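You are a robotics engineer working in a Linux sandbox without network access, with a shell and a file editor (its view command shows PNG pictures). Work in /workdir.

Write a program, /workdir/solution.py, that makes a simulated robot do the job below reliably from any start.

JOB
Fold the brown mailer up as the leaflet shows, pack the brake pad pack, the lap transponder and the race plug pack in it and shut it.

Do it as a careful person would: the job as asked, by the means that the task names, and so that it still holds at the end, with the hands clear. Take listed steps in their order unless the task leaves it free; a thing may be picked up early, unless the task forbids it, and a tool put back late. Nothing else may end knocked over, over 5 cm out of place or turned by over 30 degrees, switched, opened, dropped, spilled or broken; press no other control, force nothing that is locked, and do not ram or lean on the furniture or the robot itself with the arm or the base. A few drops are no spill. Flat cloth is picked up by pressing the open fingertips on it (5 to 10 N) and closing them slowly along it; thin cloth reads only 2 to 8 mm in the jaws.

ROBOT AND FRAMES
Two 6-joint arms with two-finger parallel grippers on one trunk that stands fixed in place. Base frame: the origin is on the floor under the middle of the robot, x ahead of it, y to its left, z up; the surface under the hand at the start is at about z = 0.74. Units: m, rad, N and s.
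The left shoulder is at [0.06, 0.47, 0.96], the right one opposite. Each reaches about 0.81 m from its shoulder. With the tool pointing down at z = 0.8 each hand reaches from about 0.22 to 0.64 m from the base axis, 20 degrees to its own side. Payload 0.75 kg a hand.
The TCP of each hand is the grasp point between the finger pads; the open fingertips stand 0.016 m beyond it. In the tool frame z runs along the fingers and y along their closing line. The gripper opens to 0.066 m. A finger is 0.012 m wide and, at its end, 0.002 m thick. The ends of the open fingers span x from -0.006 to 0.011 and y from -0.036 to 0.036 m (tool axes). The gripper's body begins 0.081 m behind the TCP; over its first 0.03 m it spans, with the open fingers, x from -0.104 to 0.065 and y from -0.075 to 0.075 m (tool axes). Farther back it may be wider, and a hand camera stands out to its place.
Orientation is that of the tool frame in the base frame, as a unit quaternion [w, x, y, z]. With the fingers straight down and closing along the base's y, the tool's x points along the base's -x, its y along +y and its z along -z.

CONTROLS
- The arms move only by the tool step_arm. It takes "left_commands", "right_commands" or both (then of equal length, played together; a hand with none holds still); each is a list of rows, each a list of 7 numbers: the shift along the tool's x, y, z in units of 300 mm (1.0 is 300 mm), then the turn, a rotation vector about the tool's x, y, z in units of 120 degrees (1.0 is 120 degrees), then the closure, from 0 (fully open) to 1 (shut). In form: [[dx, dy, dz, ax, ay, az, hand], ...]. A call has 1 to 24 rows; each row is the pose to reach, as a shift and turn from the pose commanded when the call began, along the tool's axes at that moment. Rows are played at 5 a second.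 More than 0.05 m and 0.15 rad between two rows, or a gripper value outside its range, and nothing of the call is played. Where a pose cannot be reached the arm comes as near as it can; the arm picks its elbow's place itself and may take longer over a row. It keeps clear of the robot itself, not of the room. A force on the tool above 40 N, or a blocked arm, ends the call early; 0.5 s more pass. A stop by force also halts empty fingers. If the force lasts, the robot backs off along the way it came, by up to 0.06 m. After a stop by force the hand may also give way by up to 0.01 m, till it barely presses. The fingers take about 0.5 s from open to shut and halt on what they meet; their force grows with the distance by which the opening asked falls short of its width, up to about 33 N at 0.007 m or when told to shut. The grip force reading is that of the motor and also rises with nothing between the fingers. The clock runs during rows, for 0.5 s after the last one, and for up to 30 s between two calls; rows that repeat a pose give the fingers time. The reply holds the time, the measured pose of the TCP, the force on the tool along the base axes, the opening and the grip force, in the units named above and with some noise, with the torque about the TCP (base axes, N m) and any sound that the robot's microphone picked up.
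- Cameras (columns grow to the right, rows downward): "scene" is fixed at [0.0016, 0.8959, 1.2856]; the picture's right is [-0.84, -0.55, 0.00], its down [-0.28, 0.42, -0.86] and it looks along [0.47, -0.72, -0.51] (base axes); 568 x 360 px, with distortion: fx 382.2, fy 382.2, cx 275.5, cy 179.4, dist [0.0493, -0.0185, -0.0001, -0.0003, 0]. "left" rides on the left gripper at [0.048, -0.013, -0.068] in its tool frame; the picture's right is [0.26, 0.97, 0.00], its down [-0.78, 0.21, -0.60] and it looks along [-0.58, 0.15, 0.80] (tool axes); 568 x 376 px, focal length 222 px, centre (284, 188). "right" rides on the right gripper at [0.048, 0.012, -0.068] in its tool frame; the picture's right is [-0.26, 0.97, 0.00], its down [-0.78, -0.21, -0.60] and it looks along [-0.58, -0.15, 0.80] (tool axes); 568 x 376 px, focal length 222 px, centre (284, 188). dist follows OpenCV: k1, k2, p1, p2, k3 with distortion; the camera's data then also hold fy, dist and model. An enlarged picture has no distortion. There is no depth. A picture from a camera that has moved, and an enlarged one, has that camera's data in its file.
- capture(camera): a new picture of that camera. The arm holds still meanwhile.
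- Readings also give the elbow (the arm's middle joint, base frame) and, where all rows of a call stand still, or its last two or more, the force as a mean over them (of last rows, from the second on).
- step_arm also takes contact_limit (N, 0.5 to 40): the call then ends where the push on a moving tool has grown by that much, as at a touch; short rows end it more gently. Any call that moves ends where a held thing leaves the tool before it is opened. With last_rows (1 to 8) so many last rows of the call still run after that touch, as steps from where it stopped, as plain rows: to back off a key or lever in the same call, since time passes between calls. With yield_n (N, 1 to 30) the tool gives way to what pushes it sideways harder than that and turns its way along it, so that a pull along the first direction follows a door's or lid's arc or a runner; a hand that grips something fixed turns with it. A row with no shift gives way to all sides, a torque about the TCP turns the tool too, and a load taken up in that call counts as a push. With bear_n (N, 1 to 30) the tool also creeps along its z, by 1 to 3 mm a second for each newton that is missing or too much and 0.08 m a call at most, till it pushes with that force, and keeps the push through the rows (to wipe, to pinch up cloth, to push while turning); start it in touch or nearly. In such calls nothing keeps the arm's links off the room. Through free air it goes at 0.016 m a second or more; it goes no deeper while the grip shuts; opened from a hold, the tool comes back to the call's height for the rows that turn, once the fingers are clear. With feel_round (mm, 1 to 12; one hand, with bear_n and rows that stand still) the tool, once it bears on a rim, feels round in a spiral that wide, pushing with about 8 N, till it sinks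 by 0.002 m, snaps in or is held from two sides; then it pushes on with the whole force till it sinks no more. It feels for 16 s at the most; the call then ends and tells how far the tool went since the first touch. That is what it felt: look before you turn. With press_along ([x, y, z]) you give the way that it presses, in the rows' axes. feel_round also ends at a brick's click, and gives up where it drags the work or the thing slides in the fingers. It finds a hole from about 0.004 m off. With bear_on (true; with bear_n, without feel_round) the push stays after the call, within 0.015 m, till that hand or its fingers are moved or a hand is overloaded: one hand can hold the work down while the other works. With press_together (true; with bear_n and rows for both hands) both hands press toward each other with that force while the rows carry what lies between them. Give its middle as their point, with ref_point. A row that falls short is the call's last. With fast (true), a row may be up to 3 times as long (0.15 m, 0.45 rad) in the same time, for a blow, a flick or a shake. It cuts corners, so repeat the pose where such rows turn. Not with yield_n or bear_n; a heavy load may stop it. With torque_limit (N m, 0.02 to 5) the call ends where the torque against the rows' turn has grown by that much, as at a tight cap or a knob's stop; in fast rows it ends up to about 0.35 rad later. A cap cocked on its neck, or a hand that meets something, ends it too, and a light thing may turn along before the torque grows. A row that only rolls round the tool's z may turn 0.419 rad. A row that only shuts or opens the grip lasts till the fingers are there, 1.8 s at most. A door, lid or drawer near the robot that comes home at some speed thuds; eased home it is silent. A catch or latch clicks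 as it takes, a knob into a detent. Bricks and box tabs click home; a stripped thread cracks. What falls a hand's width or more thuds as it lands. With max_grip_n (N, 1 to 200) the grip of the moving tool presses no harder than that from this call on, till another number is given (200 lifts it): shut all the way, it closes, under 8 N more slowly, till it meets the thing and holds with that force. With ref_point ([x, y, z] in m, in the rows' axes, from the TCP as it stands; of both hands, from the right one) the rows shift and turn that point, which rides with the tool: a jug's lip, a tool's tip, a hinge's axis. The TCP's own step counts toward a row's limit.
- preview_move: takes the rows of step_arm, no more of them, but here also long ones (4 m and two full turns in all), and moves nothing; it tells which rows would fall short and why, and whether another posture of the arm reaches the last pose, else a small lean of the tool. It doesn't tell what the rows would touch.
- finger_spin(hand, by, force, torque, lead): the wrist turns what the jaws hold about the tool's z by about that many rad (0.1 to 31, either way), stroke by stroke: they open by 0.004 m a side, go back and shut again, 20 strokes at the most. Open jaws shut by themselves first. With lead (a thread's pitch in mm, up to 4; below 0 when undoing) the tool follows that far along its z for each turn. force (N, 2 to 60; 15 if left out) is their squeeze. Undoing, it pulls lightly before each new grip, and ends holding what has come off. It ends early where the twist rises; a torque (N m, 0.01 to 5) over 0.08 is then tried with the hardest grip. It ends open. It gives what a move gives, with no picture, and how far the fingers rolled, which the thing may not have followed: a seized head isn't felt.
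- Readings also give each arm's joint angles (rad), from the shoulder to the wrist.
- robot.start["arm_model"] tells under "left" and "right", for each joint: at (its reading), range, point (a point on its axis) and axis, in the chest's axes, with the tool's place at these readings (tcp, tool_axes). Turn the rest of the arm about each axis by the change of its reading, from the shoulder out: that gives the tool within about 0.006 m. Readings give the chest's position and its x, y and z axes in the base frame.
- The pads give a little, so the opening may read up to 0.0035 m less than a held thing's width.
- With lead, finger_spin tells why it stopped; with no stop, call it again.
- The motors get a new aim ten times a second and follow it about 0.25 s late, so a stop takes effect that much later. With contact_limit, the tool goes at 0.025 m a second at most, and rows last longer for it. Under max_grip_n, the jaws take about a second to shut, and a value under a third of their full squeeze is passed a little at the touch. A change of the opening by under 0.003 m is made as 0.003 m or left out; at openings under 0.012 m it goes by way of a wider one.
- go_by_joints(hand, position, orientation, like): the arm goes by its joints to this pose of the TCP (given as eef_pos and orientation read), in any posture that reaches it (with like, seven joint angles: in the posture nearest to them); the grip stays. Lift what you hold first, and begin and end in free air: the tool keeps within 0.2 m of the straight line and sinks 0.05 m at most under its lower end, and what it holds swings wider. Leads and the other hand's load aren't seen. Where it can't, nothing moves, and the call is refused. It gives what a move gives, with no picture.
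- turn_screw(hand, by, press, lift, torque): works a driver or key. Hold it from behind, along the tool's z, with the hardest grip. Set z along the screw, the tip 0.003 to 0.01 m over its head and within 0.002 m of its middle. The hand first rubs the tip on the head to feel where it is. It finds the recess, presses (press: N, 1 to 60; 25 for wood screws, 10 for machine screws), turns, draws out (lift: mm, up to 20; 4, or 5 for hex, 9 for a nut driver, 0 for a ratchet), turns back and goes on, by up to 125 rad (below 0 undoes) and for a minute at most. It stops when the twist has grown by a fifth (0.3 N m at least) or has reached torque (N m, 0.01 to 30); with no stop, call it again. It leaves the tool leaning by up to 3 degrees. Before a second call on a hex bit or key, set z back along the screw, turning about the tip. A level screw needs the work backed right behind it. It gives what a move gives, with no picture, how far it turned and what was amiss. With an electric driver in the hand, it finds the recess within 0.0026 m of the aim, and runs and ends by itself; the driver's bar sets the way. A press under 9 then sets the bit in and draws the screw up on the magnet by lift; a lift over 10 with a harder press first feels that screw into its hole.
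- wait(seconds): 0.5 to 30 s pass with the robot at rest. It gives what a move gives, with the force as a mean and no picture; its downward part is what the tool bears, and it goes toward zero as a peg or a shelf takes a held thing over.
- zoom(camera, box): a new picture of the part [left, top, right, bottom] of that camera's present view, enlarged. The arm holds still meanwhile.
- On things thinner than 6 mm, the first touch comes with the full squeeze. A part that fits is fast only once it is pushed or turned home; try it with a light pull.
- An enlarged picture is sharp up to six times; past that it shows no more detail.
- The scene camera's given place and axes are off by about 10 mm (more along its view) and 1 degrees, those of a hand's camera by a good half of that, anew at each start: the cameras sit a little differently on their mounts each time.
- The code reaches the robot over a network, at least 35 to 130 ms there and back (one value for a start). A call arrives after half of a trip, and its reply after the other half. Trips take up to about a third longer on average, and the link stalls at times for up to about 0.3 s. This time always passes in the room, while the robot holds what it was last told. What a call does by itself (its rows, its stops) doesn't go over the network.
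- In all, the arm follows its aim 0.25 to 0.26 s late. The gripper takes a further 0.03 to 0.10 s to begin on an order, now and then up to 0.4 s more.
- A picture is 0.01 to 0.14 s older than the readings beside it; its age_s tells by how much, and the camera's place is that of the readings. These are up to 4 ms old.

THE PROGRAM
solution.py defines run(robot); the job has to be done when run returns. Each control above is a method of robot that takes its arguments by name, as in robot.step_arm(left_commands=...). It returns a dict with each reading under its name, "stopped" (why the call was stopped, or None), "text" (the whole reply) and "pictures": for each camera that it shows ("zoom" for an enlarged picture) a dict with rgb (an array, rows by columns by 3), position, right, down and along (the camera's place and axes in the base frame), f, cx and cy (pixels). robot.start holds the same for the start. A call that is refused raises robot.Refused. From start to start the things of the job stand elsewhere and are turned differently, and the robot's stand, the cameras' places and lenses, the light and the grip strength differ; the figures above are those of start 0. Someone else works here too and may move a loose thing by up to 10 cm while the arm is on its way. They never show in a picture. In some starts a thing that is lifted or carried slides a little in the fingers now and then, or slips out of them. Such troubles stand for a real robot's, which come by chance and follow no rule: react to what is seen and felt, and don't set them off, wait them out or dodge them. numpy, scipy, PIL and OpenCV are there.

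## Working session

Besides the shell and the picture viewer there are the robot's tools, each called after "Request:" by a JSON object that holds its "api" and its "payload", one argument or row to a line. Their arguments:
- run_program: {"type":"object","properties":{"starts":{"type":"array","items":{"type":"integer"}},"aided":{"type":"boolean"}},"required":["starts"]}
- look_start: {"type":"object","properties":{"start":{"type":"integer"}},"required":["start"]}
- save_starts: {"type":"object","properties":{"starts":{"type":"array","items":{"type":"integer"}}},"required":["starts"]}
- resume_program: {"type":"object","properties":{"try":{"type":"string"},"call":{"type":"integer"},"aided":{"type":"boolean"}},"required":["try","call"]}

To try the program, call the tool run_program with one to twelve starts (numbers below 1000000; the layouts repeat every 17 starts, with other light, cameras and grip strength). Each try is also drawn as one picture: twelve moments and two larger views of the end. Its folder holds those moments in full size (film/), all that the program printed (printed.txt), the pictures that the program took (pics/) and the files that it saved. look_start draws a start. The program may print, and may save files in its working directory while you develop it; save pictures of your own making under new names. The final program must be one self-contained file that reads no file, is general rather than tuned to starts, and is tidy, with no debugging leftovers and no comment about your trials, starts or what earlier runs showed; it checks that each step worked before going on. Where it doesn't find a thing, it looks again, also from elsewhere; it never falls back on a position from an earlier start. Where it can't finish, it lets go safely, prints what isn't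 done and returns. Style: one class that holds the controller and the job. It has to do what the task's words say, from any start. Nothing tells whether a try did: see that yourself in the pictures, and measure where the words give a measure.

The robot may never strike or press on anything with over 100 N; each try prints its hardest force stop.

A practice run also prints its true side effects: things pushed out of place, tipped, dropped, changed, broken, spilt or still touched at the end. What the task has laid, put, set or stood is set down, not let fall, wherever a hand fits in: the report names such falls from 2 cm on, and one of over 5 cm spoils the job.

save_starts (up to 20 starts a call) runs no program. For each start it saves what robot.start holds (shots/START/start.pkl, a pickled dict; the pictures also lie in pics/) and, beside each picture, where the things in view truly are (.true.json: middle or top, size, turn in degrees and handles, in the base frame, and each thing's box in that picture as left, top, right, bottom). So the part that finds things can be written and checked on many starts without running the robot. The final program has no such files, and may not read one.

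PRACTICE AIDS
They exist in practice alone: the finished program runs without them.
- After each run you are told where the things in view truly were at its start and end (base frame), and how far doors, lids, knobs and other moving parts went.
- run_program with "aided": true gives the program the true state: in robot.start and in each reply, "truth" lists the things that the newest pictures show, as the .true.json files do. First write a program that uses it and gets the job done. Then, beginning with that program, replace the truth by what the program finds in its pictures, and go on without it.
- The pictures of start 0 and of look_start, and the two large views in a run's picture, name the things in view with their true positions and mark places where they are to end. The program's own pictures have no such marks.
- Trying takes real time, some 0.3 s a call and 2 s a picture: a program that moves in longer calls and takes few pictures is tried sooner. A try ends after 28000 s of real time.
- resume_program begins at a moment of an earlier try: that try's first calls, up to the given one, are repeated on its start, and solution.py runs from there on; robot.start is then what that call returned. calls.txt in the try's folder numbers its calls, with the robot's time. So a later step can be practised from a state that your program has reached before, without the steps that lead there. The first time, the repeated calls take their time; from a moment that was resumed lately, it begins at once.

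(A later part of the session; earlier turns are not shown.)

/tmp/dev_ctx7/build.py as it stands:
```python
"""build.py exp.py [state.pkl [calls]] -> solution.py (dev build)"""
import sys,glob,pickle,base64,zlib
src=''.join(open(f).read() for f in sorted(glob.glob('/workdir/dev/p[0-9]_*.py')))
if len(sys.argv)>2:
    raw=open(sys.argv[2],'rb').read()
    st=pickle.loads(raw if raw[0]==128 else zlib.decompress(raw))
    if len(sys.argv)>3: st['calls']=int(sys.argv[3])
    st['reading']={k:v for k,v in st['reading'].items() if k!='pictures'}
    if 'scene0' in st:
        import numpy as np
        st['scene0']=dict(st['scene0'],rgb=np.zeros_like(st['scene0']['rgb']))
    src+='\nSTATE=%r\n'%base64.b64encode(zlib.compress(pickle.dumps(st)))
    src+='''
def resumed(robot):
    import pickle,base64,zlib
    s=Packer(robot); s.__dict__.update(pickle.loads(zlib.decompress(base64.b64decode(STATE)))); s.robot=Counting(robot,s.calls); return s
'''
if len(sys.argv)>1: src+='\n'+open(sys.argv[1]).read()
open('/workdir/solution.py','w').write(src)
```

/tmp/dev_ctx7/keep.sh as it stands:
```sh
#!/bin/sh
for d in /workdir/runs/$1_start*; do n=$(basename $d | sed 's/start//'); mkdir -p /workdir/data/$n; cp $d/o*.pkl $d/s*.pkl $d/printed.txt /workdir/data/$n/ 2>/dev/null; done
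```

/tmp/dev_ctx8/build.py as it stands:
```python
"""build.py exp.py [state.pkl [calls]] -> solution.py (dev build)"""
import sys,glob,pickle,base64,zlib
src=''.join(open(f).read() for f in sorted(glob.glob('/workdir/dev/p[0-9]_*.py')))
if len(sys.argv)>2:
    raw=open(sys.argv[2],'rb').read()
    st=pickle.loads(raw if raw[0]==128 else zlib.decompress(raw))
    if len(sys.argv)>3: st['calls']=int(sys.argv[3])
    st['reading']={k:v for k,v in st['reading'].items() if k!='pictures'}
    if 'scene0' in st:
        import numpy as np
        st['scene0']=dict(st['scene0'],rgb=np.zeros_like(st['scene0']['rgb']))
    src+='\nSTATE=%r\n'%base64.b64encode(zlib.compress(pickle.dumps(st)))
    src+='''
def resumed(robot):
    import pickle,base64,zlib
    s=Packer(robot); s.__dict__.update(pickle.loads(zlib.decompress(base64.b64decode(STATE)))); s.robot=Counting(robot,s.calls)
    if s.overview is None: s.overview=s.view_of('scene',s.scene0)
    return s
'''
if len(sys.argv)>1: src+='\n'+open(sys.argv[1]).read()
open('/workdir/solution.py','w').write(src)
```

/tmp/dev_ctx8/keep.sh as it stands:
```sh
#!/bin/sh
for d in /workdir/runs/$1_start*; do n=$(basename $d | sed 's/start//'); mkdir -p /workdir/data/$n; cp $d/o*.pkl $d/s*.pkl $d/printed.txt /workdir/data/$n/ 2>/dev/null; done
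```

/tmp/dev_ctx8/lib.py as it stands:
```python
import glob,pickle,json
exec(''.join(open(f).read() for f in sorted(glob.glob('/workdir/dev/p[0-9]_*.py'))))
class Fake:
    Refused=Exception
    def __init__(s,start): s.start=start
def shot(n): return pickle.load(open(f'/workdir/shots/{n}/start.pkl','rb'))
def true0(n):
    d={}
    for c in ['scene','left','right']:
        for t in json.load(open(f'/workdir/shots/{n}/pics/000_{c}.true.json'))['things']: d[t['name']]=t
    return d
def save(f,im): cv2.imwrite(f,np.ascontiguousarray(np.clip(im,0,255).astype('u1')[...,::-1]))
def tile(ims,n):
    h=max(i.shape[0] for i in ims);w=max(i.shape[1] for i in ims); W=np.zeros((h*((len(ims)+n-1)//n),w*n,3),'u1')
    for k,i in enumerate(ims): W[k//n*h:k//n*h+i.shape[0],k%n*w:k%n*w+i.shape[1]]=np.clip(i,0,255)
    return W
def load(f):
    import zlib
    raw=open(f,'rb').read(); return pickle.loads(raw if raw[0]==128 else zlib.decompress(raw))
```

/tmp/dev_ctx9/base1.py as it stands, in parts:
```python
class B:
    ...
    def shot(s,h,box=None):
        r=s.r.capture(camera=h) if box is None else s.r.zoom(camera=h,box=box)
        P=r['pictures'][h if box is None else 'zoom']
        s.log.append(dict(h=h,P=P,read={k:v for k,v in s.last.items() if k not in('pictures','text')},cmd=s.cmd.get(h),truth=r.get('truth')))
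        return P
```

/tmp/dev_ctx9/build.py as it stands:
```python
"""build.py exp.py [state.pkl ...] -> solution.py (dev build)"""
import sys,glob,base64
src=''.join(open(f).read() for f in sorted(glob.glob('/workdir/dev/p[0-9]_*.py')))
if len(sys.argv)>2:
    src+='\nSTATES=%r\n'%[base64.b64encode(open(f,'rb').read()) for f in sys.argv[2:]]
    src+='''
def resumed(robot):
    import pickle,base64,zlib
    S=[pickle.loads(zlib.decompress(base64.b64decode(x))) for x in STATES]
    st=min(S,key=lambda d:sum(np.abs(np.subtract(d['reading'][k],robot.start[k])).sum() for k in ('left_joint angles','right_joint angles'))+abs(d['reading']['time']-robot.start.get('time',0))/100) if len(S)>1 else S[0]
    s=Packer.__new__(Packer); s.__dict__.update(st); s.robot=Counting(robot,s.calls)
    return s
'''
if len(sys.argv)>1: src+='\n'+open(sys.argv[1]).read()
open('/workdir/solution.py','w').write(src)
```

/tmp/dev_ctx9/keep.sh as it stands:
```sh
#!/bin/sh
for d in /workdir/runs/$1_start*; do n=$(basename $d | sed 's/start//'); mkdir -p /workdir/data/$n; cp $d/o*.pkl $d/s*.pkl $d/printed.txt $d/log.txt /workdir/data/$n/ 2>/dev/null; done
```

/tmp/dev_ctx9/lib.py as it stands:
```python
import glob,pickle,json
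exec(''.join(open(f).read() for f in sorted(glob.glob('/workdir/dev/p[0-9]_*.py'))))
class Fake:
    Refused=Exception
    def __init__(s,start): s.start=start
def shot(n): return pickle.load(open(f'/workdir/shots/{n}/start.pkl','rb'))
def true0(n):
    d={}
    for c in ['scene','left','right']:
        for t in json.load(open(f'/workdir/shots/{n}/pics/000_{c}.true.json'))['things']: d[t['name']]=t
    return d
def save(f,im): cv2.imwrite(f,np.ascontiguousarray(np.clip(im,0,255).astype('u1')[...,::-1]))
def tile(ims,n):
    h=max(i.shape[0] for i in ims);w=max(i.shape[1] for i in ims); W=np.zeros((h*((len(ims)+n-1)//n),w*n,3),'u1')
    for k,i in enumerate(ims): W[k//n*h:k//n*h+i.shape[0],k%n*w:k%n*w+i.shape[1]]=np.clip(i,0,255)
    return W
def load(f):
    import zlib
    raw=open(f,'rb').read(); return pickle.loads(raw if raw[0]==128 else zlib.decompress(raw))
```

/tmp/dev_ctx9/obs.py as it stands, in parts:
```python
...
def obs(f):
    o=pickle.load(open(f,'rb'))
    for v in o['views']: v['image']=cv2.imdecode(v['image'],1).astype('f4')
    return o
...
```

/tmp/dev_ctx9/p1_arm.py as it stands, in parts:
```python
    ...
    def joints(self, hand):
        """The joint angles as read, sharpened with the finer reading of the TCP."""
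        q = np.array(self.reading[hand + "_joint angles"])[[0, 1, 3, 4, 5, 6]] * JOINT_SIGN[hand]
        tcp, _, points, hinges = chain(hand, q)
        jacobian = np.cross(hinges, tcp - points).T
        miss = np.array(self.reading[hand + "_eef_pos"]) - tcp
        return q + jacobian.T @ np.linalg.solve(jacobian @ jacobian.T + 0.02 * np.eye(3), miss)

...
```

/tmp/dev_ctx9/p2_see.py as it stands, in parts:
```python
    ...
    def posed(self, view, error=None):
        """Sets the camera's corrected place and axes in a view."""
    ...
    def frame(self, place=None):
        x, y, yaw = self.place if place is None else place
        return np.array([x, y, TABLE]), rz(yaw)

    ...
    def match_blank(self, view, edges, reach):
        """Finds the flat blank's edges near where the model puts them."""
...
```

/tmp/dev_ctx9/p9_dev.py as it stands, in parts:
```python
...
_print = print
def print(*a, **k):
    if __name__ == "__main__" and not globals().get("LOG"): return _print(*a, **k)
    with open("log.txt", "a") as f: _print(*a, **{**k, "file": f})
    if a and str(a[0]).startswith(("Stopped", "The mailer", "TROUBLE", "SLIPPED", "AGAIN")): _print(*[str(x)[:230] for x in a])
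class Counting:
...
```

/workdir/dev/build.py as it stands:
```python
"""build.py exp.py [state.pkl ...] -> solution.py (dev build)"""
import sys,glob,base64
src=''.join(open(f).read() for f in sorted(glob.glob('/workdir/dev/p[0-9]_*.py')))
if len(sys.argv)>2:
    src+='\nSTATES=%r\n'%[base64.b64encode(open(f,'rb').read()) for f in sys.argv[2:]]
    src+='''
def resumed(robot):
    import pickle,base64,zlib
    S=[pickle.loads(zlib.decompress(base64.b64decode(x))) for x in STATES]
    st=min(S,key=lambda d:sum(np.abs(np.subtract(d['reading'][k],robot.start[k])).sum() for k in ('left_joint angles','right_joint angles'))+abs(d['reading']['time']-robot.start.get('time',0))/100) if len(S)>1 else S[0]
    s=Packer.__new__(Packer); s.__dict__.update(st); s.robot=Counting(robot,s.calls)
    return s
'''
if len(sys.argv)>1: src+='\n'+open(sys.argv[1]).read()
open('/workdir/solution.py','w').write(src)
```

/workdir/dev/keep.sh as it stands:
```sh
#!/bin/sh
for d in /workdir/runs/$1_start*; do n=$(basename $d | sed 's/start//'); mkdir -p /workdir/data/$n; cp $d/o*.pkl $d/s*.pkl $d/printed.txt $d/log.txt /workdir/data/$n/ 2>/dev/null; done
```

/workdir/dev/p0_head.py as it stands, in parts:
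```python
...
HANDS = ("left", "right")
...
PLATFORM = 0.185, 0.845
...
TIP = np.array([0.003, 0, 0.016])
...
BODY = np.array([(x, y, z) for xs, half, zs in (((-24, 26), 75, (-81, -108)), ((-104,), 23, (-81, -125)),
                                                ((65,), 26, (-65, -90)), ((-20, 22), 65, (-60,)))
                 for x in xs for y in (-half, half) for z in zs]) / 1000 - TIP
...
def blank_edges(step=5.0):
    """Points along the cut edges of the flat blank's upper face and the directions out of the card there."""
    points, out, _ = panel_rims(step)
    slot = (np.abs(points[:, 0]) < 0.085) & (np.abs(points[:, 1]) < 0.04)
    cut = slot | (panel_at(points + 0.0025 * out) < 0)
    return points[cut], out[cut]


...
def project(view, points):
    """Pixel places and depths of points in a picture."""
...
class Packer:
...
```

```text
truly, parts that move: brown mailer left outer wall turns from 90 (shut) to 0 (open) degrees: -0 at the start, -0 to 90.4 on the way, 89.6 at the end; brown mailer left wall top turns from 90 (shut) to 0 (open) degrees: 0 at the start, -0.5 to 98.6 on the way, 80.8 at the end; brown mailer left back ear turns from 90 (shut) to 0 (open) degrees: 0 at the start, -29.6 to 167.6 on the way, 89.5 at the end; brown mailer back wall turns from 90 (shut) to 0 (open) degrees: -0 at the start, -0 to 148.8 on the way, 91 at the end; brown mailer left front ear turns from 90 (shut) to 0 (open) degrees: -0 at the start, -39.2 to 158.3 on the way, 89.5 at the end; brown mailer front wall turns from 90 (shut) to 0 (open) degrees: 0 at the start, 0 to 149.6 on the way, 89.3 at the end; brown mailer left inner wall turns from 90 (shut) to 0 (open) degrees: 0 at the start, 0 to 100.4 on the way, 98.4 at the end; brown mailer left lid wing turns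 from 90 (shut) to 0 (open) degrees: 0 at the start, -0.1 to 157.7 on the way, 93.1 at the end
The mailer is folded, packed and shut.

start 112: the program ran to its end; ended at 887 s after 499 calls; force stops 0; side effects: none; picture: runs/063_start112/film.png
truly, at the start (base frame, m): brown mailer middle [0.313, 0.008, 0.741], turned -106.0 degrees; brake pad pack middle [0.423, 0.289, 0.748], turned 158.0 degrees; brown mailer inside top [0.316, 0.007, 0.743], turned -106.0 degrees; lap transponder middle [0.517, -0.174, 0.749], turned -13.0 degrees; race plug pack middle [0.397, -0.292, 0.751], turned 153.0 degrees; brown mailer left outer wall middle [0.346, 0.122, 0.741], turned to -0.0 degrees (shut 90.0, open 0.0); brown mailer left wall top middle [0.355, 0.153, 0.741], turned to 0.0 degrees (shut 90.0, open 0.0); brown mailer left front ear middle [0.264, 0.136, 0.741], turned to -0.0 degrees (shut 90.0, open 0.0); brown mailer left inner wall middle [0.364, 0.184, 0.741], turned to 0.0 degrees (shut 90.0, open 0.0); brown mailer left back ear middle [0.422, 0.089, 0.741], turned to 0.0 degrees (shut 90.0, open 0.0); brown mailer front wall middle [0.233, 0.032, 0.741], turned to 0.0 degrees (shut 90.0, open 0.0); brown mailer back wall middle [0.393, -0.015, 0.741], turned to -0.0 degrees (shut 90.0, open 0.0); brown mailer left lid wing middle [0.5, 0.056, 0.741], turned to 0.0 degrees (shut 90.0, open 0.0); brown mailer right wall top middle [0.27, -0.137, 0.741], turned to 0.0 degrees (shut 90.0, open 0.0); brown mailer right inner wall middle [0.261, -0.167, 0.741], turned to 0.0 degrees (shut 90.0, open 0.0); brown mailer right back ear middle [0.361, -0.119, 0.741], turned to 0.0 degrees (shut 90.0, open 0.0)
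truly, at the end (base frame, m): brown mailer middle [0.375, -0.002, 0.741], turned -89.0 degrees; brown mailer left wall top middle [0.373, 0.083, 0.801], turned to 81.1 degrees (shut 90.0, open 0.0); brown mailer right wall top middle [0.377, -0.087, 0.801], turned to 80.8 degrees (shut 90.0, open 0.0); brown mailer left outer wall middle [0.373, 0.086, 0.771], turned to 89.6 degrees (shut 90.0, open 0.0); brown mailer left lid wing middle [0.374, 0.075, 0.777], turned to 90.1 degrees (shut 90.0, open 0.0); brown mailer left inner wall middle [0.373, 0.079, 0.773], turned to 98.2 degrees (shut 90.0, open 0.0); brown mailer right outer wall middle [0.377, -0.09, 0.771], turned to 89.6 degrees (shut 90.0, open 0.0); brown mailer right inner wall middle [0.377, -0.083, 0.773], turned to 98.4 degrees (shut 90.0, open 0.0); brown mailer lid middle [0.375, -0.002, 0.798], turned to 91.4 degrees (shut 90.0, open 0.0); brown mailer front wall middle [0.321, -0.003, 0.771], turned to 89.3 degrees (shut 90.0, open 0.0); brown mailer back wall middle [0.428, -0.001, 0.771], turned to 91.1 degrees (shut 90.0, open 0.0); mailer leaflet middle [0.739, -0.04, 0.873], turned -100.0 degrees
truly, parts that move: brown mailer left outer wall turns from 90 (shut) to 0 (open) degrees: -0 at the start, -0 to 90.5 on the way, 89.6 at the end; brown mailer left wall top turns from 90 (shut) to 0 (open) degrees: 0 at the start, -0.5 to 99 on the way, 81.1 at the end; brown mailer left front ear turns from 90 (shut) to 0 (open) degrees: -0 at the start, -35.4 to 160.8 on the way, 89.5 at the end; brown mailer left inner wall turns from 90 (shut) to 0 (open) degrees: 0 at the start, 0 to 104.2 on the way, 98.2 at the end; brown mailer left back ear turns from 90 (shut) to 0 (open) degrees: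 0 at the start, -27.8 to 159.5 on the way, 89.5 at the end; brown mailer front wall turns from 90 (shut) to 0 (open) degrees: 0 at the start, 0 to 148.7 on the way, 89.3 at the end; brown mailer back wall turns from 90 (shut) to 0 (open) degrees: -0 at the start, -0 to 148.3 on the way, 91.1 at the end; brown mailer left lid wing turns from 90 (shut) to 0 (open) degrees: 0 at the start, 0 to 152.5 on the way, 90.1 at the end
The mailer is folded, packed and shut.

start 109: the program ran to its end; ended at 865 s after 476 calls; force stops 0; side effects: none; picture: runs/063_start109/film.png
truly, at the start (base frame, m): brown mailer middle [0.307, -0.162, 0.741], turned -102.0 degrees; brake pad pack middle [0.426, 0.186, 0.748], turned -173.0 degrees; brown mailer inside top [0.311, -0.163, 0.743], turned -102.0 degrees; lap transponder middle [0.445, -0.453, 0.749], turned 169.0 degrees; race plug pack middle [0.231, -0.442, 0.751], turned 79.0 degrees; brown mailer left wall top middle [0.338, -0.014, 0.741], turned to 0.0 degrees (shut 90.0, open 0.0); brown mailer left front ear middle [0.249, -0.039, 0.741], turned to -0.0 degrees (shut 90.0, open 0.0); brown mailer left outer wall middle [0.331, -0.047, 0.741], turned to -0.0 degrees (shut 90.0, open 0.0); brown mailer left inner wall middle [0.344, 0.017, 0.741], turned to 0.0 degrees (shut 90.0, open 0.0); brown mailer left back ear middle [0.409, -0.073, 0.741], turned to 0.0 degrees (shut 90.0, open 0.0); brown mailer front wall middle [0.225, -0.145, 0.741], turned to -0.0 degrees (shut 90.0, open 0.0); brown mailer back wall middle [0.389, -0.179, 0.741], turned to -0.0 degrees (shut 90.0, open 0.0); brown mailer right inner wall middle [0.269, -0.341, 0.741], turned to 0.0 degrees (shut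 90.0, open 0.0); brown mailer right wall top middle [0.276, -0.31, 0.741], turned to 0.0 degrees (shut 90.0, open 0.0); brown mailer left lid wing middle [0.489, -0.1, 0.741], turned to 0.0 degrees (shut 90.0, open 0.0); brown mailer right back ear middle [0.365, -0.285, 0.741], turned to 0.0 degrees (shut 90.0, open 0.0)
truly, at the end (base frame, m): brown mailer middle [0.392, -0.01, 0.741], turned -87.0 degrees; brown mailer left wall top middle [0.388, 0.075, 0.801], turned to 80.9 degrees (shut 90.0, open 0.0); brown mailer right wall top middle [0.396, -0.095, 0.801], turned to 81.4 degrees (shut 90.0, open 0.0); brown mailer left outer wall middle [0.388, 0.078, 0.771], turned to 89.6 degrees (shut 90.0, open 0.0); brown mailer left inner wall middle [0.388, 0.071, 0.773], turned to 98.3 degrees (shut 90.0, open 0.0); brown mailer right outer wall middle [0.396, -0.099, 0.771], turned to 89.6 degrees (shut 90.0, open 0.0); brown mailer right lid wing middle [0.396, -0.087, 0.777], turned to 90.2 degrees (shut 90.0, open 0.0); brown mailer right inner wall middle [0.396, -0.092, 0.773], turned to 97.9 degrees (shut 90.0, open 0.0); brown mailer lid middle [0.392, -0.01, 0.798], turned to 91.1 degrees (shut 90.0, open 0.0); brown mailer front wall middle [0.338, -0.013, 0.771], turned to 89.2 degrees (shut 90.0, open 0.0); brown mailer tuck flap middle [0.341, -0.013, 0.77], turned to 88.5 degrees (shut 90.0, open 0.0); brown mailer back wall middle [0.445, -0.008, 0.771], turned to 91.2 degrees (shut 90.0, open 0.0); mailer leaflet middle [0.752, -0.23, 0.873], turned -92.0 degrees
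truly, parts that move: brown mailer left wall top turns from 90 (shut) to 0 (open) degrees: 0 at the start, -0.4 to 98.9 on the way, 80.9 at the end; brown mailer left front ear turns from 90 (shut) to 0 (open) degrees: -0 at the start, -32.8 to 161.2 on the way, 89.9 at the end; brown mailer left outer wall turns from 90 (shut) to 0 (open) degrees: -0 at the start, -0 to 90.5 on the way, 89.6 at the end; brown mailer left inner wall turns from 90 (shut) to 0 (open) degrees: 0 at the start, 0 to 107.6 on the way, 98.3 at the end; brown mailer left back ear turns from 90 (shut) to 0 (open) degrees: 0 at the start, -31.7 to 163.9 on the way, 90 at the end; brown mailer front wall turns from 90 (shut) to 0 (open) degrees: -0 at the start, -0 to 148.1 on the way, 89.2 at the end; brown mailer back wall turns from 90 (shut) to 0 (open) degrees: -0 at the start, -0 to 149.3 on the way, 91.2 at the end; brown mailer right inner wall turns from 90 (shut) to 0 (open) degrees: 0 at the start, 0 to 99.9 on the way, 97.9 at the end
The mailer is folded, packed and shut.

start 111: the program ran to its end; ended at 894 s after 487 calls; force stops 0; side effects: none; picture: runs/063_start111/film.png
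truly, at the start (base frame, m): brown mailer middle [0.289, -0.092, 0.741], turned -91.0 degrees; brake pad pack middle [0.464, 0.287, 0.748], turned 44.0 degrees; brown mailer inside top [0.293, -0.092, 0.743], turned -91.0 degrees; lap transponder middle [0.386, -0.411, 0.749], turned -176.0 degrees; race plug pack middle [0.273, -0.49, 0.751], turned -62.0 degrees; brown mailer left outer wall middle [0.291, 0.026, 0.741], turned to -0.0 degrees (shut 90.0, open 0.0); brown mailer left wall top middle [0.292, 0.059, 0.741], turned to 0.0 degrees (shut 90.0, open 0.0); brown mailer left front ear middle [0.209, 0.018, 0.741], turned to -0.0 degrees (shut 90.0, open 0.0); brown mailer left back ear middle [0.373, 0.016, 0.741], turned to 0.0 degrees (shut 90.0, open 0.0); brown mailer front wall middle [0.206, -0.09, 0.741], turned to -0.0 degrees (shut 90.0, open 0.0); brown mailer back wall middle [0.373, -0.093, 0.741], turned to -0.0 degrees (shut 90.0, open 0.0); brown mailer left inner wall middle [0.293, 0.091, 0.741], turned to 0.0 degrees (shut 90.0, open 0.0); brown mailer left lid wing middle [0.457, 0.004, 0.741], turned to 0.0 degrees (shut 90.0, open 0.0); brown mailer lid middle [0.455, -0.094, 0.741], turned to -0.0 degrees (shut 90.0, open 0.0); brown mailer right outer wall middle [0.287, -0.21, 0.741], turned to -0.0 degrees (shut 90.0, open 0.0); brown mailer right front ear middle [0.205, -0.199, 0.741], turned to -0.0 degrees (shut 90.0, open 0.0)
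truly, at the end (base frame, m): brown mailer middle [0.384, 0.005, 0.741], turned -90.0 degrees; brown mailer left wall top middle [0.383, 0.09, 0.801], turned to 81.4 degrees (shut 90.0, open 0.0); brown mailer right wall top middle [0.385, -0.08, 0.801], turned to 82.0 degrees (shut 90.0, open 0.0); brown mailer left outer wall middle [0.383, 0.093, 0.771], turned to 89.6 degrees (shut 90.0, open 0.0); brown mailer left lid wing middle [0.384, 0.082, 0.777], turned to 90.1 degrees (shut 90.0, open 0.0); brown mailer left inner wall middle [0.383, 0.086, 0.773], turned to 97.8 degrees (shut 90.0, open 0.0); brown mailer right outer wall middle [0.385, -0.084, 0.771], turned to 89.6 degrees (shut 90.0, open 0.0); brown mailer right lid wing middle [0.385, -0.073, 0.777], turned to 89.0 degrees (shut 90.0, open 0.0); brown mailer right inner wall middle [0.385, -0.077, 0.772], turned to 97.2 degrees (shut 90.0, open 0.0); brown mailer lid middle [0.384, 0.005, 0.799], turned to 90.9 degrees (shut 90.0, open 0.0); brown mailer tuck flap middle [0.333, 0.004, 0.771], turned to 88.7 degrees (shut 90.0, open 0.0); brown mailer front wall middle [0.33, 0.004, 0.771], turned to 89.3 degrees (shut 90.0, open 0.0); brown mailer back wall middle [0.437, 0.005, 0.771], turned to 91.1 degrees (shut 90.0, open 0.0)
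truly, parts that move: brown mailer left outer wall turns from 90 (shut) to 0 (open) degrees: -0 at the start, -0 to 90.4 on the way, 89.6 at the end; brown mailer left wall top turns from 90 (shut) to 0 (open) degrees: 0 at the start, -0.4 to 98.6 on the way, 81.4 at the end; brown mailer left front ear turns from 90 (shut) to 0 (open) degrees: -0 at the start, -41.9 to 159.3 on the way, 89.8 at the end; brown mailer left back ear turns from 90 (shut) to 0 (open) degrees: 0 at the start, -28.1 to 162.9 on the way, 89.9 at the end; brown mailer front wall turns from 90 (shut) to 0 (open) degrees: -0 at the start, -0 to 150.3 on the way, 89.3 at the end; brown mailer back wall turns from 90 (shut) to 0 (open) degrees: -0 at the start, -0 to 148.4 on the way, 91.1 at the end; brown mailer left inner wall turns from 90 (shut) to 0 (open) degrees: 0 at the start, 0 to 101.7 on the way, 97.8 at the end; brown mailer left lid wing turns from 90 (shut) to 0 (open) degrees: 0 at the start, -0.3 to 152.8 on the way, 90.1 at the end
The mailer is folded, packed and shut.

start 110: the program ran to its end; ended at 636 s after 355 calls; force stops 0; side effects: none; picture: runs/063_start110/film.png
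truly, at the start (base frame, m): brown mailer middle [0.371, -0.079, 0.741], turned -109.0 degrees; brake pad pack middle [0.504, 0.258, 0.748], turned -168.0 degrees; brown mailer inside top [0.374, -0.08, 0.743], turned -109.0 degrees; lap transponder middle [0.604, -0.308, 0.749], turned -151.0 degrees; race plug pack middle [0.42, -0.351, 0.751], turned 123.0 degrees; brown mailer left front ear middle [0.329, 0.051, 0.741], turned to -0.0 degrees (shut 90.0, open 0.0); brown mailer left outer wall middle [0.409, 0.033, 0.741], turned to -0.0 degrees (shut 90.0, open 0.0); brown mailer left wall top middle [0.42, 0.064, 0.741], turned to 0.0 degrees (shut 90.0, open 0.0); brown mailer front wall middle [0.292, -0.051, 0.741], turned to 0.0 degrees (shut 90.0, open 0.0); brown mailer left inner wall middle [0.431, 0.094, 0.741], turned to 0.0 degrees (shut 90.0, open 0.0); brown mailer left back ear middle [0.484, -0.003, 0.741], turned to 0.0 degrees (shut 90.0, open 0.0); brown mailer back wall middle [0.45, -0.106, 0.741], turned to -0.0 degrees (shut 90.0, open 0.0); brown mailer right back ear middle [0.412, -0.208, 0.741], turned to 0.0 degrees (shut 90.0, open 0.0); brown mailer right lid wing middle [0.495, -0.226, 0.741], turned to 0.0 degrees (shut 90.0, open 0.0); brown mailer right front ear middle [0.257, -0.154, 0.741], turned to -0.0 degrees (shut 90.0, open 0.0); brown mailer right outer wall middle [0.332, -0.19, 0.741], turned to -0.0 degrees (shut 90.0, open 0.0)
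truly, at the end (base frame, m): brown mailer middle [0.373, -0.005, 0.741], turned -91.0 degrees; brake pad pack middle [0.375, 0.036, 0.751], turned -180.0 degrees; brown mailer inside top [0.377, -0.005, 0.743], turned -91.0 degrees; lap transponder middle [0.604, -0.308, 0.749], turned -151.0 degrees; race plug pack middle [0.42, -0.351, 0.751], turned 123.0 degrees; brown mailer left lid wing middle [0.425, 0.093, 0.853], turned to 0.1 degrees (shut 90.0, open 0.0); brown mailer right lid wing middle [0.423, -0.104, 0.853], turned to 0.1 degrees (shut 90.0, open 0.0); brown mailer tuck flap middle [0.419, -0.005, 0.931], turned to 0.0 degrees (shut 90.0, open 0.0); brown mailer left wall top middle [0.374, 0.08, 0.801], turned to 81.5 degrees (shut 90.0, open 0.0); brown mailer right wall top middle [0.372, -0.09, 0.801], turned to 81.0 degrees (shut 90.0, open 0.0); brown mailer left outer wall middle [0.374, 0.084, 0.771], turned to 89.6 degrees (shut 90.0, open 0.0); brown mailer left inner wall middle [0.374, 0.077, 0.773], turned to 97.7 degrees (shut 90.0, open 0.0); brown mailer right outer wall middle [0.372, -0.093, 0.771], turned to 89.6 degrees (shut 90.0, open 0.0); brown mailer right inner wall middle [0.372, -0.086, 0.773], turned to 98.2 degrees (shut 90.0, open 0.0); brown mailer lid middle [0.424, -0.005, 0.853], turned to 4.7 degrees (shut 90.0, open 0.0); brown mailer front wall middle [0.319, -0.004, 0.771], turned to 89.2 degrees (shut 90.0, open 0.0)
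truly, parts that move: brown mailer left front ear turns from 90 (shut) to 0 (open) degrees: -0 at the start, -38.5 to 158.1 on the way, 89.5 at the end; brown mailer left outer wall turns from 90 (shut) to 0 (open) degrees: -0 at the start, -0 to 90.4 on the way, 89.6 at the end; brown mailer left wall top turns from 90 (shut) to 0 (open) degrees: 0 at the start, -0.4 to 98.4 on the way, 81.5 at the end; brown mailer front wall turns from 90 (shut) to 0 (open) degrees: 0 at the start, 0 to 149.4 on the way, 89.2 at the end; brown mailer left inner wall turns from 90 (shut) to 0 (open) degrees: 0 at the start, 0 to 104.8 on the way, 97.7 at the end; brown mailer left back ear turns from 90 (shut) to 0 (open) degrees: 0 at the start, -28 to 161 on the way, 89.5 at the end; brown mailer back wall turns from 90 (shut) to 0 (open) degrees: -0 at the start, -0 to 148.4 on the way, 89.3 at the end; brown mailer right back ear turns from 90 (shut) to 0 (open) degrees: 0 at the start, -28 to 160.6 on the way, 89.5 at the end
Stopped: the right arm cannot reach [ 0.342 -0.291  0.86 ]. Not done: packing the lap transponder; packing the race plug pack; the lid's wings; shutting the lid.

start 117: the program ran to its end; ended at 112 s after 105 calls; force stops 0; side effects: none; picture: runs/063_start117/film.png
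truly, at the start (base frame, m): brown mailer middle [0.415, -0.14, 0.741], turned -20.0 degrees; brake pad pack middle [0.446, 0.355, 0.748], turned -161.0 degrees; brown mailer inside top [0.416, -0.136, 0.743], turned -20.0 degrees; lap transponder middle [0.511, -0.356, 0.749], turned -83.0 degrees; race plug pack middle [0.408, -0.334, 0.751], turned -162.0 degrees; brown mailer front wall middle [0.386, -0.218, 0.741], turned to 0.0 degrees (shut 90.0, open 0.0); brown mailer left lid wing middle [0.38, 0.05, 0.741], turned to 0.0 degrees (shut 90.0, open 0.0); brown mailer right front ear middle [0.489, -0.255, 0.741], turned to -0.0 degrees (shut 90.0, open 0.0); brown mailer left back ear middle [0.341, -0.025, 0.741], turned to 0.0 degrees (shut 90.0, open 0.0); brown mailer left front ear middle [0.285, -0.179, 0.741], turned to -0.0 degrees (shut 90.0, open 0.0); brown mailer lid middle [0.472, 0.015, 0.741], turned to -0.0 degrees (shut 90.0, open 0.0); brown mailer back wall middle [0.444, -0.061, 0.741], turned to -0.0 degrees (shut 90.0, open 0.0); brown mailer right outer wall middle [0.526, -0.181, 0.741], turned to -0.0 degrees (shut 90.0, open 0.0); brown mailer left outer wall middle [0.304, -0.099, 0.741], turned to -0.0 degrees (shut 90.0, open 0.0); brown mailer left wall top middle [0.273, -0.088, 0.741], turned to 0.0 degrees (shut 90.0, open 0.0); brown mailer left inner wall middle [0.243, -0.077, 0.741], turned to 0.0 degrees (shut 90.0, open 0.0)
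truly, at the end (base frame, m): brown mailer middle [0.375, 0.003, 0.742], turned -89.0 degrees; brake pad pack middle [0.446, 0.355, 0.748], turned -161.0 degrees; brown mailer inside top [0.379, 0.003, 0.743], turned -89.0 degrees; lap transponder middle [0.511, -0.356, 0.749], turned -83.0 degrees; race plug pack middle [0.408, -0.334, 0.751], turned -162.0 degrees; brown mailer right wall top middle [0.378, -0.148, 0.742], turned to -0.1 degrees (shut 90.0, open 0.0); brown mailer right inner wall middle [0.379, -0.18, 0.742], turned to 0.0 degrees (shut 90.0, open 0.0); brown mailer left wall top middle [0.371, 0.154, 0.742], turned to -0.1 degrees (shut 90.0, open 0.0); brown mailer left inner wall middle [0.371, 0.186, 0.742], turned to 0.1 degrees (shut 90.0, open 0.0); brown mailer right outer wall middle [0.378, -0.115, 0.742], turned to 0.0 degrees (shut 90.0, open 0.0); brown mailer left outer wall middle [0.372, 0.121, 0.742], turned to 0.0 degrees (shut 90.0, open 0.0); brown mailer right front ear middle [0.295, -0.108, 0.742], turned to 0.0 degrees (shut 90.0, open 0.0); brown mailer left front ear middle [0.29, 0.11, 0.742], turned to 0.0 degrees (shut 90.0, open 0.0); brown mailer right back ear middle [0.46, -0.104, 0.742], turned to 0.0 degrees (shut 90.0, open 0.0); brown mailer left back ear middle [0.454, 0.113, 0.742], turned to 0.0 degrees (shut 90.0, open 0.0); brown mailer front wall middle [0.292, 0.001, 0.742], turned to 0.0 degrees (shut 90.0, open 0.0)
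truly, parts that move: brown mailer front wall turns from 90 (shut) to 0 (open) degrees: 0 at the start, 0 to 0 on the way, 0 at the end; brown mailer left lid wing turns from 90 (shut) to 0 (open) degrees: 0 at the start, 0 to 0 on the way, 0 at the end; brown mailer right front ear turns from 90 (shut) to 0 (open) degrees: -0 at the start, -0 to -0 on the way, 0 at the end; brown mailer left back ear turns from 90 (shut) to 0 (open) degrees: 0 at the start, 0 to 0 on the way, 0 at the end; brown mailer left front ear turns from 90 (shut) to 0 (open) degrees: -0 at the start, -0 to -0 on the way, 0 at the end; brown mailer lid turns from 90 (shut) to 0 (open) degrees: -0 at the start, -0 to -0 on the way, 0 at the end; brown mailer back wall turns from 90 (shut) to 0 (open) degrees: -0 at the start, -0 to -0 on the way, -0 at the end; brown mailer right outer wall turns from 90 (shut) to 0 (open) degrees: -0 at the start, -0 to -0 on the way, 0 at the end
Stopped: the flat mailer was not found. Not done: laying the blank out; the front and back walls; the ears; the side walls; packing the brake pad pack; packing the lap transponder; packing the race plug pack; the lid's wings; shut

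start 118: the program ran to its end; ended at 891 s after 475 calls; force stops 0; side effects: none; picture: runs/063_start118/film.png
truly, at the start (base frame, m): brown mailer middle [0.333, 0.03, 0.741], turned -83.0 degrees; brake pad pack middle [0.388, 0.375, 0.748], turned 100.0 degrees; brown mailer inside top [0.337, 0.031, 0.743], turned -83.0 degrees; lap transponder middle [0.509, -0.126, 0.749], turned -85.0 degrees; race plug pack middle [0.438, -0.254, 0.751], turned 17.0 degrees; brown mailer right wall top middle [0.351, -0.119, 0.741], turned to 0.0 degrees (shut 90.0, open 0.0); brown mailer right outer wall middle [0.347, -0.087, 0.741], turned to -0.0 degrees (shut 90.0, open 0.0); brown mailer right inner wall middle [0.355, -0.151, 0.741], turned to 0.0 degrees (shut 90.0, open 0.0); brown mailer right front ear middle [0.265, -0.087, 0.741], turned to -0.0 degrees (shut 90.0, open 0.0); brown mailer right back ear middle [0.428, -0.068, 0.741], turned to 0.0 degrees (shut 90.0, open 0.0); brown mailer front wall middle [0.251, 0.02, 0.741], turned to 0.0 degrees (shut 90.0, open 0.0); brown mailer back wall middle [0.416, 0.04, 0.741], turned to -0.0 degrees (shut 90.0, open 0.0); brown mailer left inner wall middle [0.311, 0.212, 0.741], turned to 0.0 degrees (shut 90.0, open 0.0); brown mailer right lid wing middle [0.51, -0.048, 0.741], turned to 0.0 degrees (shut 90.0, open 0.0); brown mailer left wall top middle [0.315, 0.18, 0.741], turned to 0.0 degrees (shut 90.0, open 0.0); brown mailer left back ear middle [0.402, 0.148, 0.741], turned to 0.0 degrees (shut 90.0, open 0.0)
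truly, at the end (base frame, m): brown mailer middle [0.384, -0.001, 0.741], turned -89.0 degrees; brown mailer left wall top middle [0.381, 0.084, 0.801], turned to 81.1 degrees (shut 90.0, open 0.0); brown mailer right wall top middle [0.386, -0.087, 0.801], turned to 80.8 degrees (shut 90.0, open 0.0); brown mailer left outer wall middle [0.381, 0.087, 0.771], turned to 89.6 degrees (shut 90.0, open 0.0); brown mailer left inner wall middle [0.382, 0.08, 0.773], turned to 98.1 degrees (shut 90.0, open 0.0); brown mailer right outer wall middle [0.386, -0.09, 0.771], turned to 89.6 degrees (shut 90.0, open 0.0); brown mailer right inner wall middle [0.386, -0.083, 0.773], turned to 98.4 degrees (shut 90.0, open 0.0); brown mailer lid middle [0.384, -0.001, 0.798], turned to 91.2 degrees (shut 90.0, open 0.0); brown mailer front wall middle [0.329, -0.003, 0.771], turned to 89.2 degrees (shut 90.0, open 0.0); brown mailer tuck flap middle [0.332, -0.003, 0.77], turned to 88.3 degrees (shut 90.0, open 0.0); brown mailer back wall middle [0.437, 0.0, 0.771], turned to 91.2 degrees (shut 90.0, open 0.0)
truly, parts that move: brown mailer right wall top turns from 90 (shut) to 0 (open) degrees: 0 at the start, -0.4 to 98.4 on the way, 80.8 at the end; brown mailer right outer wall turns from 90 (shut) to 0 (open) degrees: -0 at the start, -0 to 90.4 on the way, 89.6 at the end; brown mailer right inner wall turns from 90 (shut) to 0 (open) degrees: 0 at the start, 0 to 103.3 on the way, 98.4 at the end; brown mailer right front ear turns from 90 (shut) to 0 (open) degrees: -0 at the start, -30.7 to 159.9 on the way, 89.5 at the end; brown mailer right back ear turns from 90 (shut) to 0 (open) degrees: 0 at the start, -29.1 to 159.1 on the way, 89.5 at the end; brown mailer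 front wall turns from 90 (shut) to 0 (open) degrees: 0 at the start, 0 to 147.6 on the way, 89.2 at the end; brown mailer back wall turns from 90 (shut) to 0 (open) degrees: -0 at the start, -0 to 148.7 on the way, 91.2 at the end; brown mailer left inner wall turns from 90 (shut) to 0 (open) degrees: 0 at the start, 0 to 104.8 on the way, 98.1 at the end
The mailer is folded, packed and shut.
```

```bash
cd /workdir; sh dev/keep.sh 063; grep -v "^ *File\|^ *~\|^ *\^" data/063_102/log.txt | cut -c1-200 | head -30; echo; grep survey data/063_117/log.txt; echo; grep -h "survey" data/063_*/log.txt | awk '{m=0; for(i=3;i<=NF-2;i++){split($i,a,"/"); if(a[1]>40 && a[2]>m) m=a[2]}; printf "%s/%s ", $2, m}'; echo; grep -A14 SLIPPED data/063_106/log.txt | cut -c1-150
```

```text
survey 0.89 235/0.17 0/inf 144/0.12 0/inf 143/0.10 36/0.13 115/0.16 196/0.12 180/0.13 189/0.12 306/0.13 53/0.13 46/0.12
   locate brake pad pack 0.95 [0.304 0.514 1.165]
   locate lap transponder 0.84 [ 0.478 -0.115  0.218]
   locate race plug pack 0.93 [ 0.521 -0.263  1.937]
pick race plug pack right 0.89 [-0.002 -0.     0.028]
   lifted #26 r [-221.1 -405.    28.6]/[-1.2  0.9 -3.9] g23.2 F[ 1.  0. -7.]
aside race plug pack [ 0.55  -0.28   1.965]
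   locate race plug pack 0.9 [ 0.55  -0.282  1.965]
pick lap transponder right 0.85 [-0.001 -0.001 -0.051]
   lifted #38 r [-178.3 -260.6   22.5]/[-2.8 -0.7 -6. ] g41.5 F[12.  3. -8.]
aside lap transponder [ 0.43  -0.32  -0.531]
   locate lap transponder 0.92 [ 0.43  -0.319  2.613]
TROUBLE #51 time: 66.1 | right hand out of reach, approached as far as the arm can: row 7 (row 7: the arm would meet the robot's body; short by 0.003 m and 0.0 rad)
Traceback (most recent call last):
<run_path>.Stuck: an arm fell short of its pose

Stopped: an arm fell short of its pose. Not done: laying the blank out; the front and back walls; the ears; the side walls; packing the brake pad pack; packing the lap transponder; packing the race pl

survey 0.93 16/0.10 52/0.16 50/0.12 137/0.16 82/0.19 169/0.23 193/0.18 193/0.55 185/0.13 236/0.31 267/0.09 48/0.11 56/0.20
survey 0.94 208/0.18 204/0.31 195/0.33 230/0.38 188/0.37 176/0.85 213/0.28 214/0.44 221/0.13 191/0.71 140/0.25 151/0.64 285/0.09 48/0.13 58/0.20
survey 0.94 212/0.22 203/0.38 199/0.23 234/0.45 190/0.24 181/0.73 212/0.14 215/0.44 220/0.24 198/0.81 145/0.15 152/0.47 286/0.09 48/0.15 58/0.21
survey 0.94 210/0.20 203/0.27 198/0.26 232/0.49 190/0.21 180/0.72 211/0.16 216/0.32 221/0.22 203/0.70 143/0.20 151/0.44 284/0.09 48/0.14 57/0.21
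    self.survey(CLOSE_LOOKS)
  File "solution.py", line 954, in survey

0.89/0.17 0.93/0.18 0.93/0.24 0.91/0.17 0.95/0.22 0.72/0.23 0.96/0.37 0.95/0.29 0.96/0.36 0.86/0.19 0.96/0.38 0.89/0.26 0.95/0.50 0.88/0.34 0.98/0.36 0.89/0.26 0.95/0.69 0.92/0.28 0.94/0.51 0.93/0.55 0.94/0.85 0.94/0.81 0.94/0.72 /0 "solution.py",/0 0.94/0.21 0.94/0.22 
SLIPPED brake pad pack 351 [-116.  -20.   99.]
   locate brake pad pack 0.92 [0.348 0.159 0.007]
pick brake pad pack left 0.88 [-0.001  0.    -0.005]
   lifted #367 l [-163.5  -25.9   25. ]/[-1.2 -0.7 -2.5] g49.5 F[ 7.  5. -8.]
   in hand 0.96 [-0.     0.     1.587]
   down #375 l [-37.2   3.1  15.6]/[ 1.3 -0.4  0.1] g49.5 F[-11.  -6.   3.]
    packed brake [-38.   3.  11.] -89 t0;
   locate brake pad pack 0.83 [0.375 0.034 0.01 ]
[obs t=683 #386] q0.94 moved [-1. -1. -0.]  | 
pick lap transponder right 0.87 [-0.001 -0.     0.013]
   lifted #394 r [317.4 -22.1  27.7]/[ 0.5 -1.4 -0.8] g41.5 F[-2.  5. -7.]
   in hand 0.78 [-0.001 -0.     1.578]
   down #402 r [41.5  4.1 16.3]/[-0.9  0.6  0.8] g41.5 F[ 9. -5.  3.]
    packed brake [-38.   4.  11.] -89 t0; lap t [43.  5. 12.] 89 t0;
   locate lap transponder 0.72 [ 0.375 -0.046 -0.011]
```

```bash
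cd /workdir; cat dev/obs.py | head -30; cat > /tmp/c1.py <<'E'
import sys
exec(open('/workdir/dev/obs.py').read())
from scipy.optimize import least_squares
cv2.setNumThreads(1)
def one(d):
    O=[o for o in map(obs,sorted(glob.glob('/workdir/data/%s/o0*.pkl'%d))+sorted(glob.glob('/workdir/data/%s/o10*.pkl'%d))) if o['label']=='survey']
    o=O[1]; s=Packer(Fake(shot(0))); s.place=o['place']; edges=blank_edges(); out=[]
    for h in HANDS:
        V=[v for v in o['views'] if v['camera']==h]; M=[s.match_blank(v,edges,.002) for v in V]
        org,ax=s.frame()
        def res(p,kind):
            R=[]
            for v,m in zip(V,M):
                e=p[:18].copy(); t=v['torque']; w=dict(v)
                if 'flex' in kind: e[3]+=p[18]*t[3]*10
                if 'play4' in kind: e[4]+=p[19]*np.tanh(t[4]/.05)
                if 'play3' in kind: e[3]+=p[20]*np.tanh(t[3]/.05)
                if 'foc' in kind: w['f']=v['f']*(1+p[21])
                if 'gain' in kind: e[:6]+=p[22:28]*(v['q']-V[0]['q'])
                s.posed(w,e); R.append(((project(w,org+edges[0][m[0]]@ax.T)[0]-m[1])*m[2]).sum(1))
            return R
        sd=np.r_[0.006, 0.008, 0.008, 0.02, 0.035, 0.035, [0.004] * 3, [0.006] * 3, [0.008] * 3, 0.001, 0.001, 0.003,[.01]*10]
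        t=d+' '+h[0]
        for kind in ('','flex','play4','play3','foc','gain'):
            r=least_squares(lambda p:np.r_[np.concatenate(res(p,kind)),p/sd*.7],np.zeros(28),loss='soft_l1',f_scale=.5,x_scale=sd,max_nfev=12)
            t+=' | %s %.2f'%(kind,np.median(np.abs(np.concatenate(res(r.x,kind)))))+(' '+str((r.x[18:][np.abs(r.x[18:])>1e-5]*1000).round(0)) if kind else '')
        out.append(t)
    return '\n'.join(out)
from multiprocessing import Pool
for r in Pool(2).imap(one,['063_117','063_112','063_115','063_110']): print(r)
E
python3 /tmp/c1.py
```

```text
exec(open('/workdir/dev/lib.py').read())
def obs(f):
    o=pickle.load(open(f,'rb'))
    for v in o['views']: v['image']=cv2.imdecode(v['image'],1).astype('f4')
    return o
def key(n): return n.replace(" wall", "").replace("lid wing", "wing").replace(" flap", "")
def truth_state(o):
    d=o['truth']; ang=dict(o['angles']); known=set()
    for n,t in d.items():
        if 'now' in t and key(n) in ang: ang[key(n)]=t['now']; known.add(key(n))
    m=d.get('brown mailer')
    place=np.r_[m['centre'][:2],np.radians(m['yaw'])]+o['gauge'] if m else o['place']
    return place,ang,known,m
def wire(im,view,place,angles,base='floor',col=(0,255,0),k=1):
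    F=panel_frames(angles,base); R=rz(place[2]); o=np.r_[place[:2],TABLE]
    for n,(sh,ax) in F.items():
        p=np.c_[np.array(PANELS[n][3],float),np.full(len(PANELS[n][3]),CARD/2)]
        w=o+(sh+p@ax.T)@R.T/1000
        for a,b in zip(w,np.roll(w,-1,0)):
            px,d=project(view,np.linspace(a,b,12))
            for q,e in zip(px,d):
                if e>.02 and abs(q).max()<3000: cv2.circle(im,(int(q[0]*k*16-8),int(q[1]*k*16-8)),10,col,-1,cv2.LINE_AA,4)
def bright(im): return np.ascontiguousarray((255*(np.clip(im,0,255)/255.)**.8).astype('u1'))
063_117 l |  0.18 | flex 0.18 [1.] | play4 0.19 [-1.] | play3 0.18 [0.] | foc 0.17 [-4.] | gain 0.17 [-5. -3. -2. -2.  0. -2.]
063_117 r |  0.22 | flex 0.24 [1.] | play4 0.25 [-1.] | play3 0.22 [1.] | foc 0.22 [0.] | gain 0.27 [-4.  6. -2. -5. -2. -1.]
063_112 l |  0.38 | flex 0.35 [1.] | play4 0.35 [3.] | play3 0.38 [1.] | foc 0.39 [-1.] | gain 0.29 [  2.   8. -24.  -3. -16.  -1.]
063_112 r |  0.21 | flex 0.19 [2.] | play4 0.19 [3.] | play3 0.20 [1.] | foc 0.20 [-6.] | gain 0.18 [-2.  2. -3. -6.  2. -2.]
063_115 l |  0.17 | flex 0.16 [1.] | play4 0.17 [] | play3 0.16 [1.] | foc 0.17 [-3.] | gain 0.18 [-1. -4. -3. -3. -1. -1.]
063_115 r |  0.14 | flex 0.14 [0.] | play4 0.15 [1.] | play3 0.14 [0.] | foc 0.14 [-1.] | gain 0.14 [-1.  0. -2. -1. -1. -0.]
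063_110 l |  0.26 | flex 0.24 [1.] | play4 0.25 [3.] | play3 0.26 [0.] | foc 0.26 [-2.] | gain 0.23 [ 2. -8. -6. -4. -5.  0.]
063_110 r |  0.17 | flex 0.17 [0.] | play4 0.17 [1.] | play3 0.17 [-0.] | foc 0.17 [-1.] | gain 0.16 [-1. -4. -6. -1. -5. -0.]
```

```bash
cd /workdir; ls runs/063_start102 | head -20; sed -n 48,54p runs/063_start102/calls.txt | cut -c1-300; grep -h "robot's body\|would meet" -r runs/*/printed.txt runs/*/log.txt data/*/printed.txt 2>/dev/null | cut -c1-220 | sort | uniq | head -20
```

```text
calls.txt
film
film.png
log.txt
o020.pkl
o023.pkl
o035.pkl
pics
printed.txt
solution.py
48 57.0 s capture
49 60.4 s step_arm
50 64.2 s step_arm
51 66.1 s step_arm
52 68.9 s step_arm
53 71.7 s step_arm
TROUBLE #51 time: 66.1 | right hand out of reach, approached as far as the arm can: row 7 (row 7: the arm would meet the robot's body; short by 0.003 m and 0.0 rad)
TROUBLE time: 29.3 | left hand out of reach, approached as far as the arm can: row 5 (row 5: the arm would meet the robot's body; short by 0.012 m and 0.0 rad)
TROUBLE time: 30.1 | left hand out of reach, approached as far as the arm can: row 1 (row 1: the arm would meet the robot's body; short by 0.007 m and 0.017 rad)
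TROUBLE time: 30.9 | left hand out of reach, approached as far as the arm can: row 1 (row 1: the arm would meet the robot's body; short by 0.007 m and 0.017 rad)
TROUBLE time: 31.6 | left hand out of reach, approached as far as the arm can: row 1 (row 1: the arm would meet the robot's body; short by 0.007 m and 0.017 rad)
TROUBLE time: 32.4 | left hand out of reach, approached as far as the arm can: row 1 (row 1: the arm would meet the robot's body; short by 0.01 m and 0.017 rad)
TROUBLE time: 38.8 | left hand out of reach, approached as far as the arm can: row 10 (row 10: the arm would meet the robot's body; short by 0.008 m and 0.017 rad)
TROUBLE time: 44.5 | left hand out of reach, approached as far as the arm can: row 1 (row 1: the arm would meet the robot's body; short by 0.01 m and 0.017 rad)
TROUBLE time: 45.2 | left hand out of reach, approached as far as the arm can: row 1 (row 1: the arm would meet the robot's body; short by 0.004 m and 0.017 rad)
TROUBLE time: 47.0 | left hand out of reach, approached as far as the arm can: row 1 (row 1: the arm would meet the robot's body; short by 0.01 m and 0.035 rad)
TROUBLE time: 47.8 | left hand out of reach, approached as far as the arm can: row 1 (row 1: the arm would meet the robot's body; short by 0.014 m and 0.035 rad)
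TROUBLE time: 470.2 | right hand out of reach, approached as far as the arm can: row 7 (row 7: the arm would meet the robot's body; short by 0.004 m and 0.0 rad) | stops so far: 1, the hardest at 40 N
TROUBLE time: 479.5 | right hand out of reach, approached as far as the arm can: row 1 (row 1: the arm would meet the robot's body; short by 0.019 m and 0.035 rad) | stops so far: 1, the hardest at 40 N
TROUBLE time: 48.5 | left hand out of reach, approached as far as the arm can: row 1 (row 1: the arm would meet the robot's body; short by 0.01 m and 0.017 rad)
TROUBLE time: 480.3 | right hand out of reach, approached as far as the arm can: row 1 (row 1: the arm would meet the robot's body; short by 0.028 m and 0.035 rad) | stops so far: 1, the hardest at 40 N
TROUBLE time: 484.6 | right hand out of reach, approached as far as the arm can: row 1 (row 1: the arm would meet the robot's body; short by 0.024 m and 0.035 rad) | stops so far: 1, the hardest at 40 N
TROUBLE time: 49.3 | left hand out of reach, approached as far as the arm can: row 1 (row 1: the arm would meet the robot's body; short by 0.006 m and 0.035 rad)
TROUBLE time: 490.0 | right hand out of reach, approached as far as the arm can: row 1 (row 1: the arm would meet the robot's body; short by 0.023 m and 0.052 rad) | stops so far: 1, the hardest at 40 N
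TROUBLE time: 493.4 | right hand out of reach, approached as far as the arm can: row 1 (row 1: the arm would meet the robot's body; short by 0.008 m and 0.017 rad) | stops so far: 1, the hardest at 40 N
TROUBLE time: 51.4 | right hand out of reach, approached as far as the arm can: row 13 (row 13: the arm would meet the other arm; short by 0.005 m and 0.0 rad)
```

```bash
cd /workdir; cat > dev/g9.py <<'E'
def run(robot):
    s=Packer(Counting(robot))
    for h in HANDS:
        tip,axes=s.tip(h); b=tip+BODY@axes.T; c=np.maximum(b[:,0]-PLATFORM[0],b[:,2]-PLATFORM[1]); k=np.argsort(c)[:3]
        _print(h,tip,s.joints(h),b[k],BODY[k]+TIP,robot.start[h+'_force'])
E
python3 dev/build.py dev/g9.py
```

```text
(no output)
```

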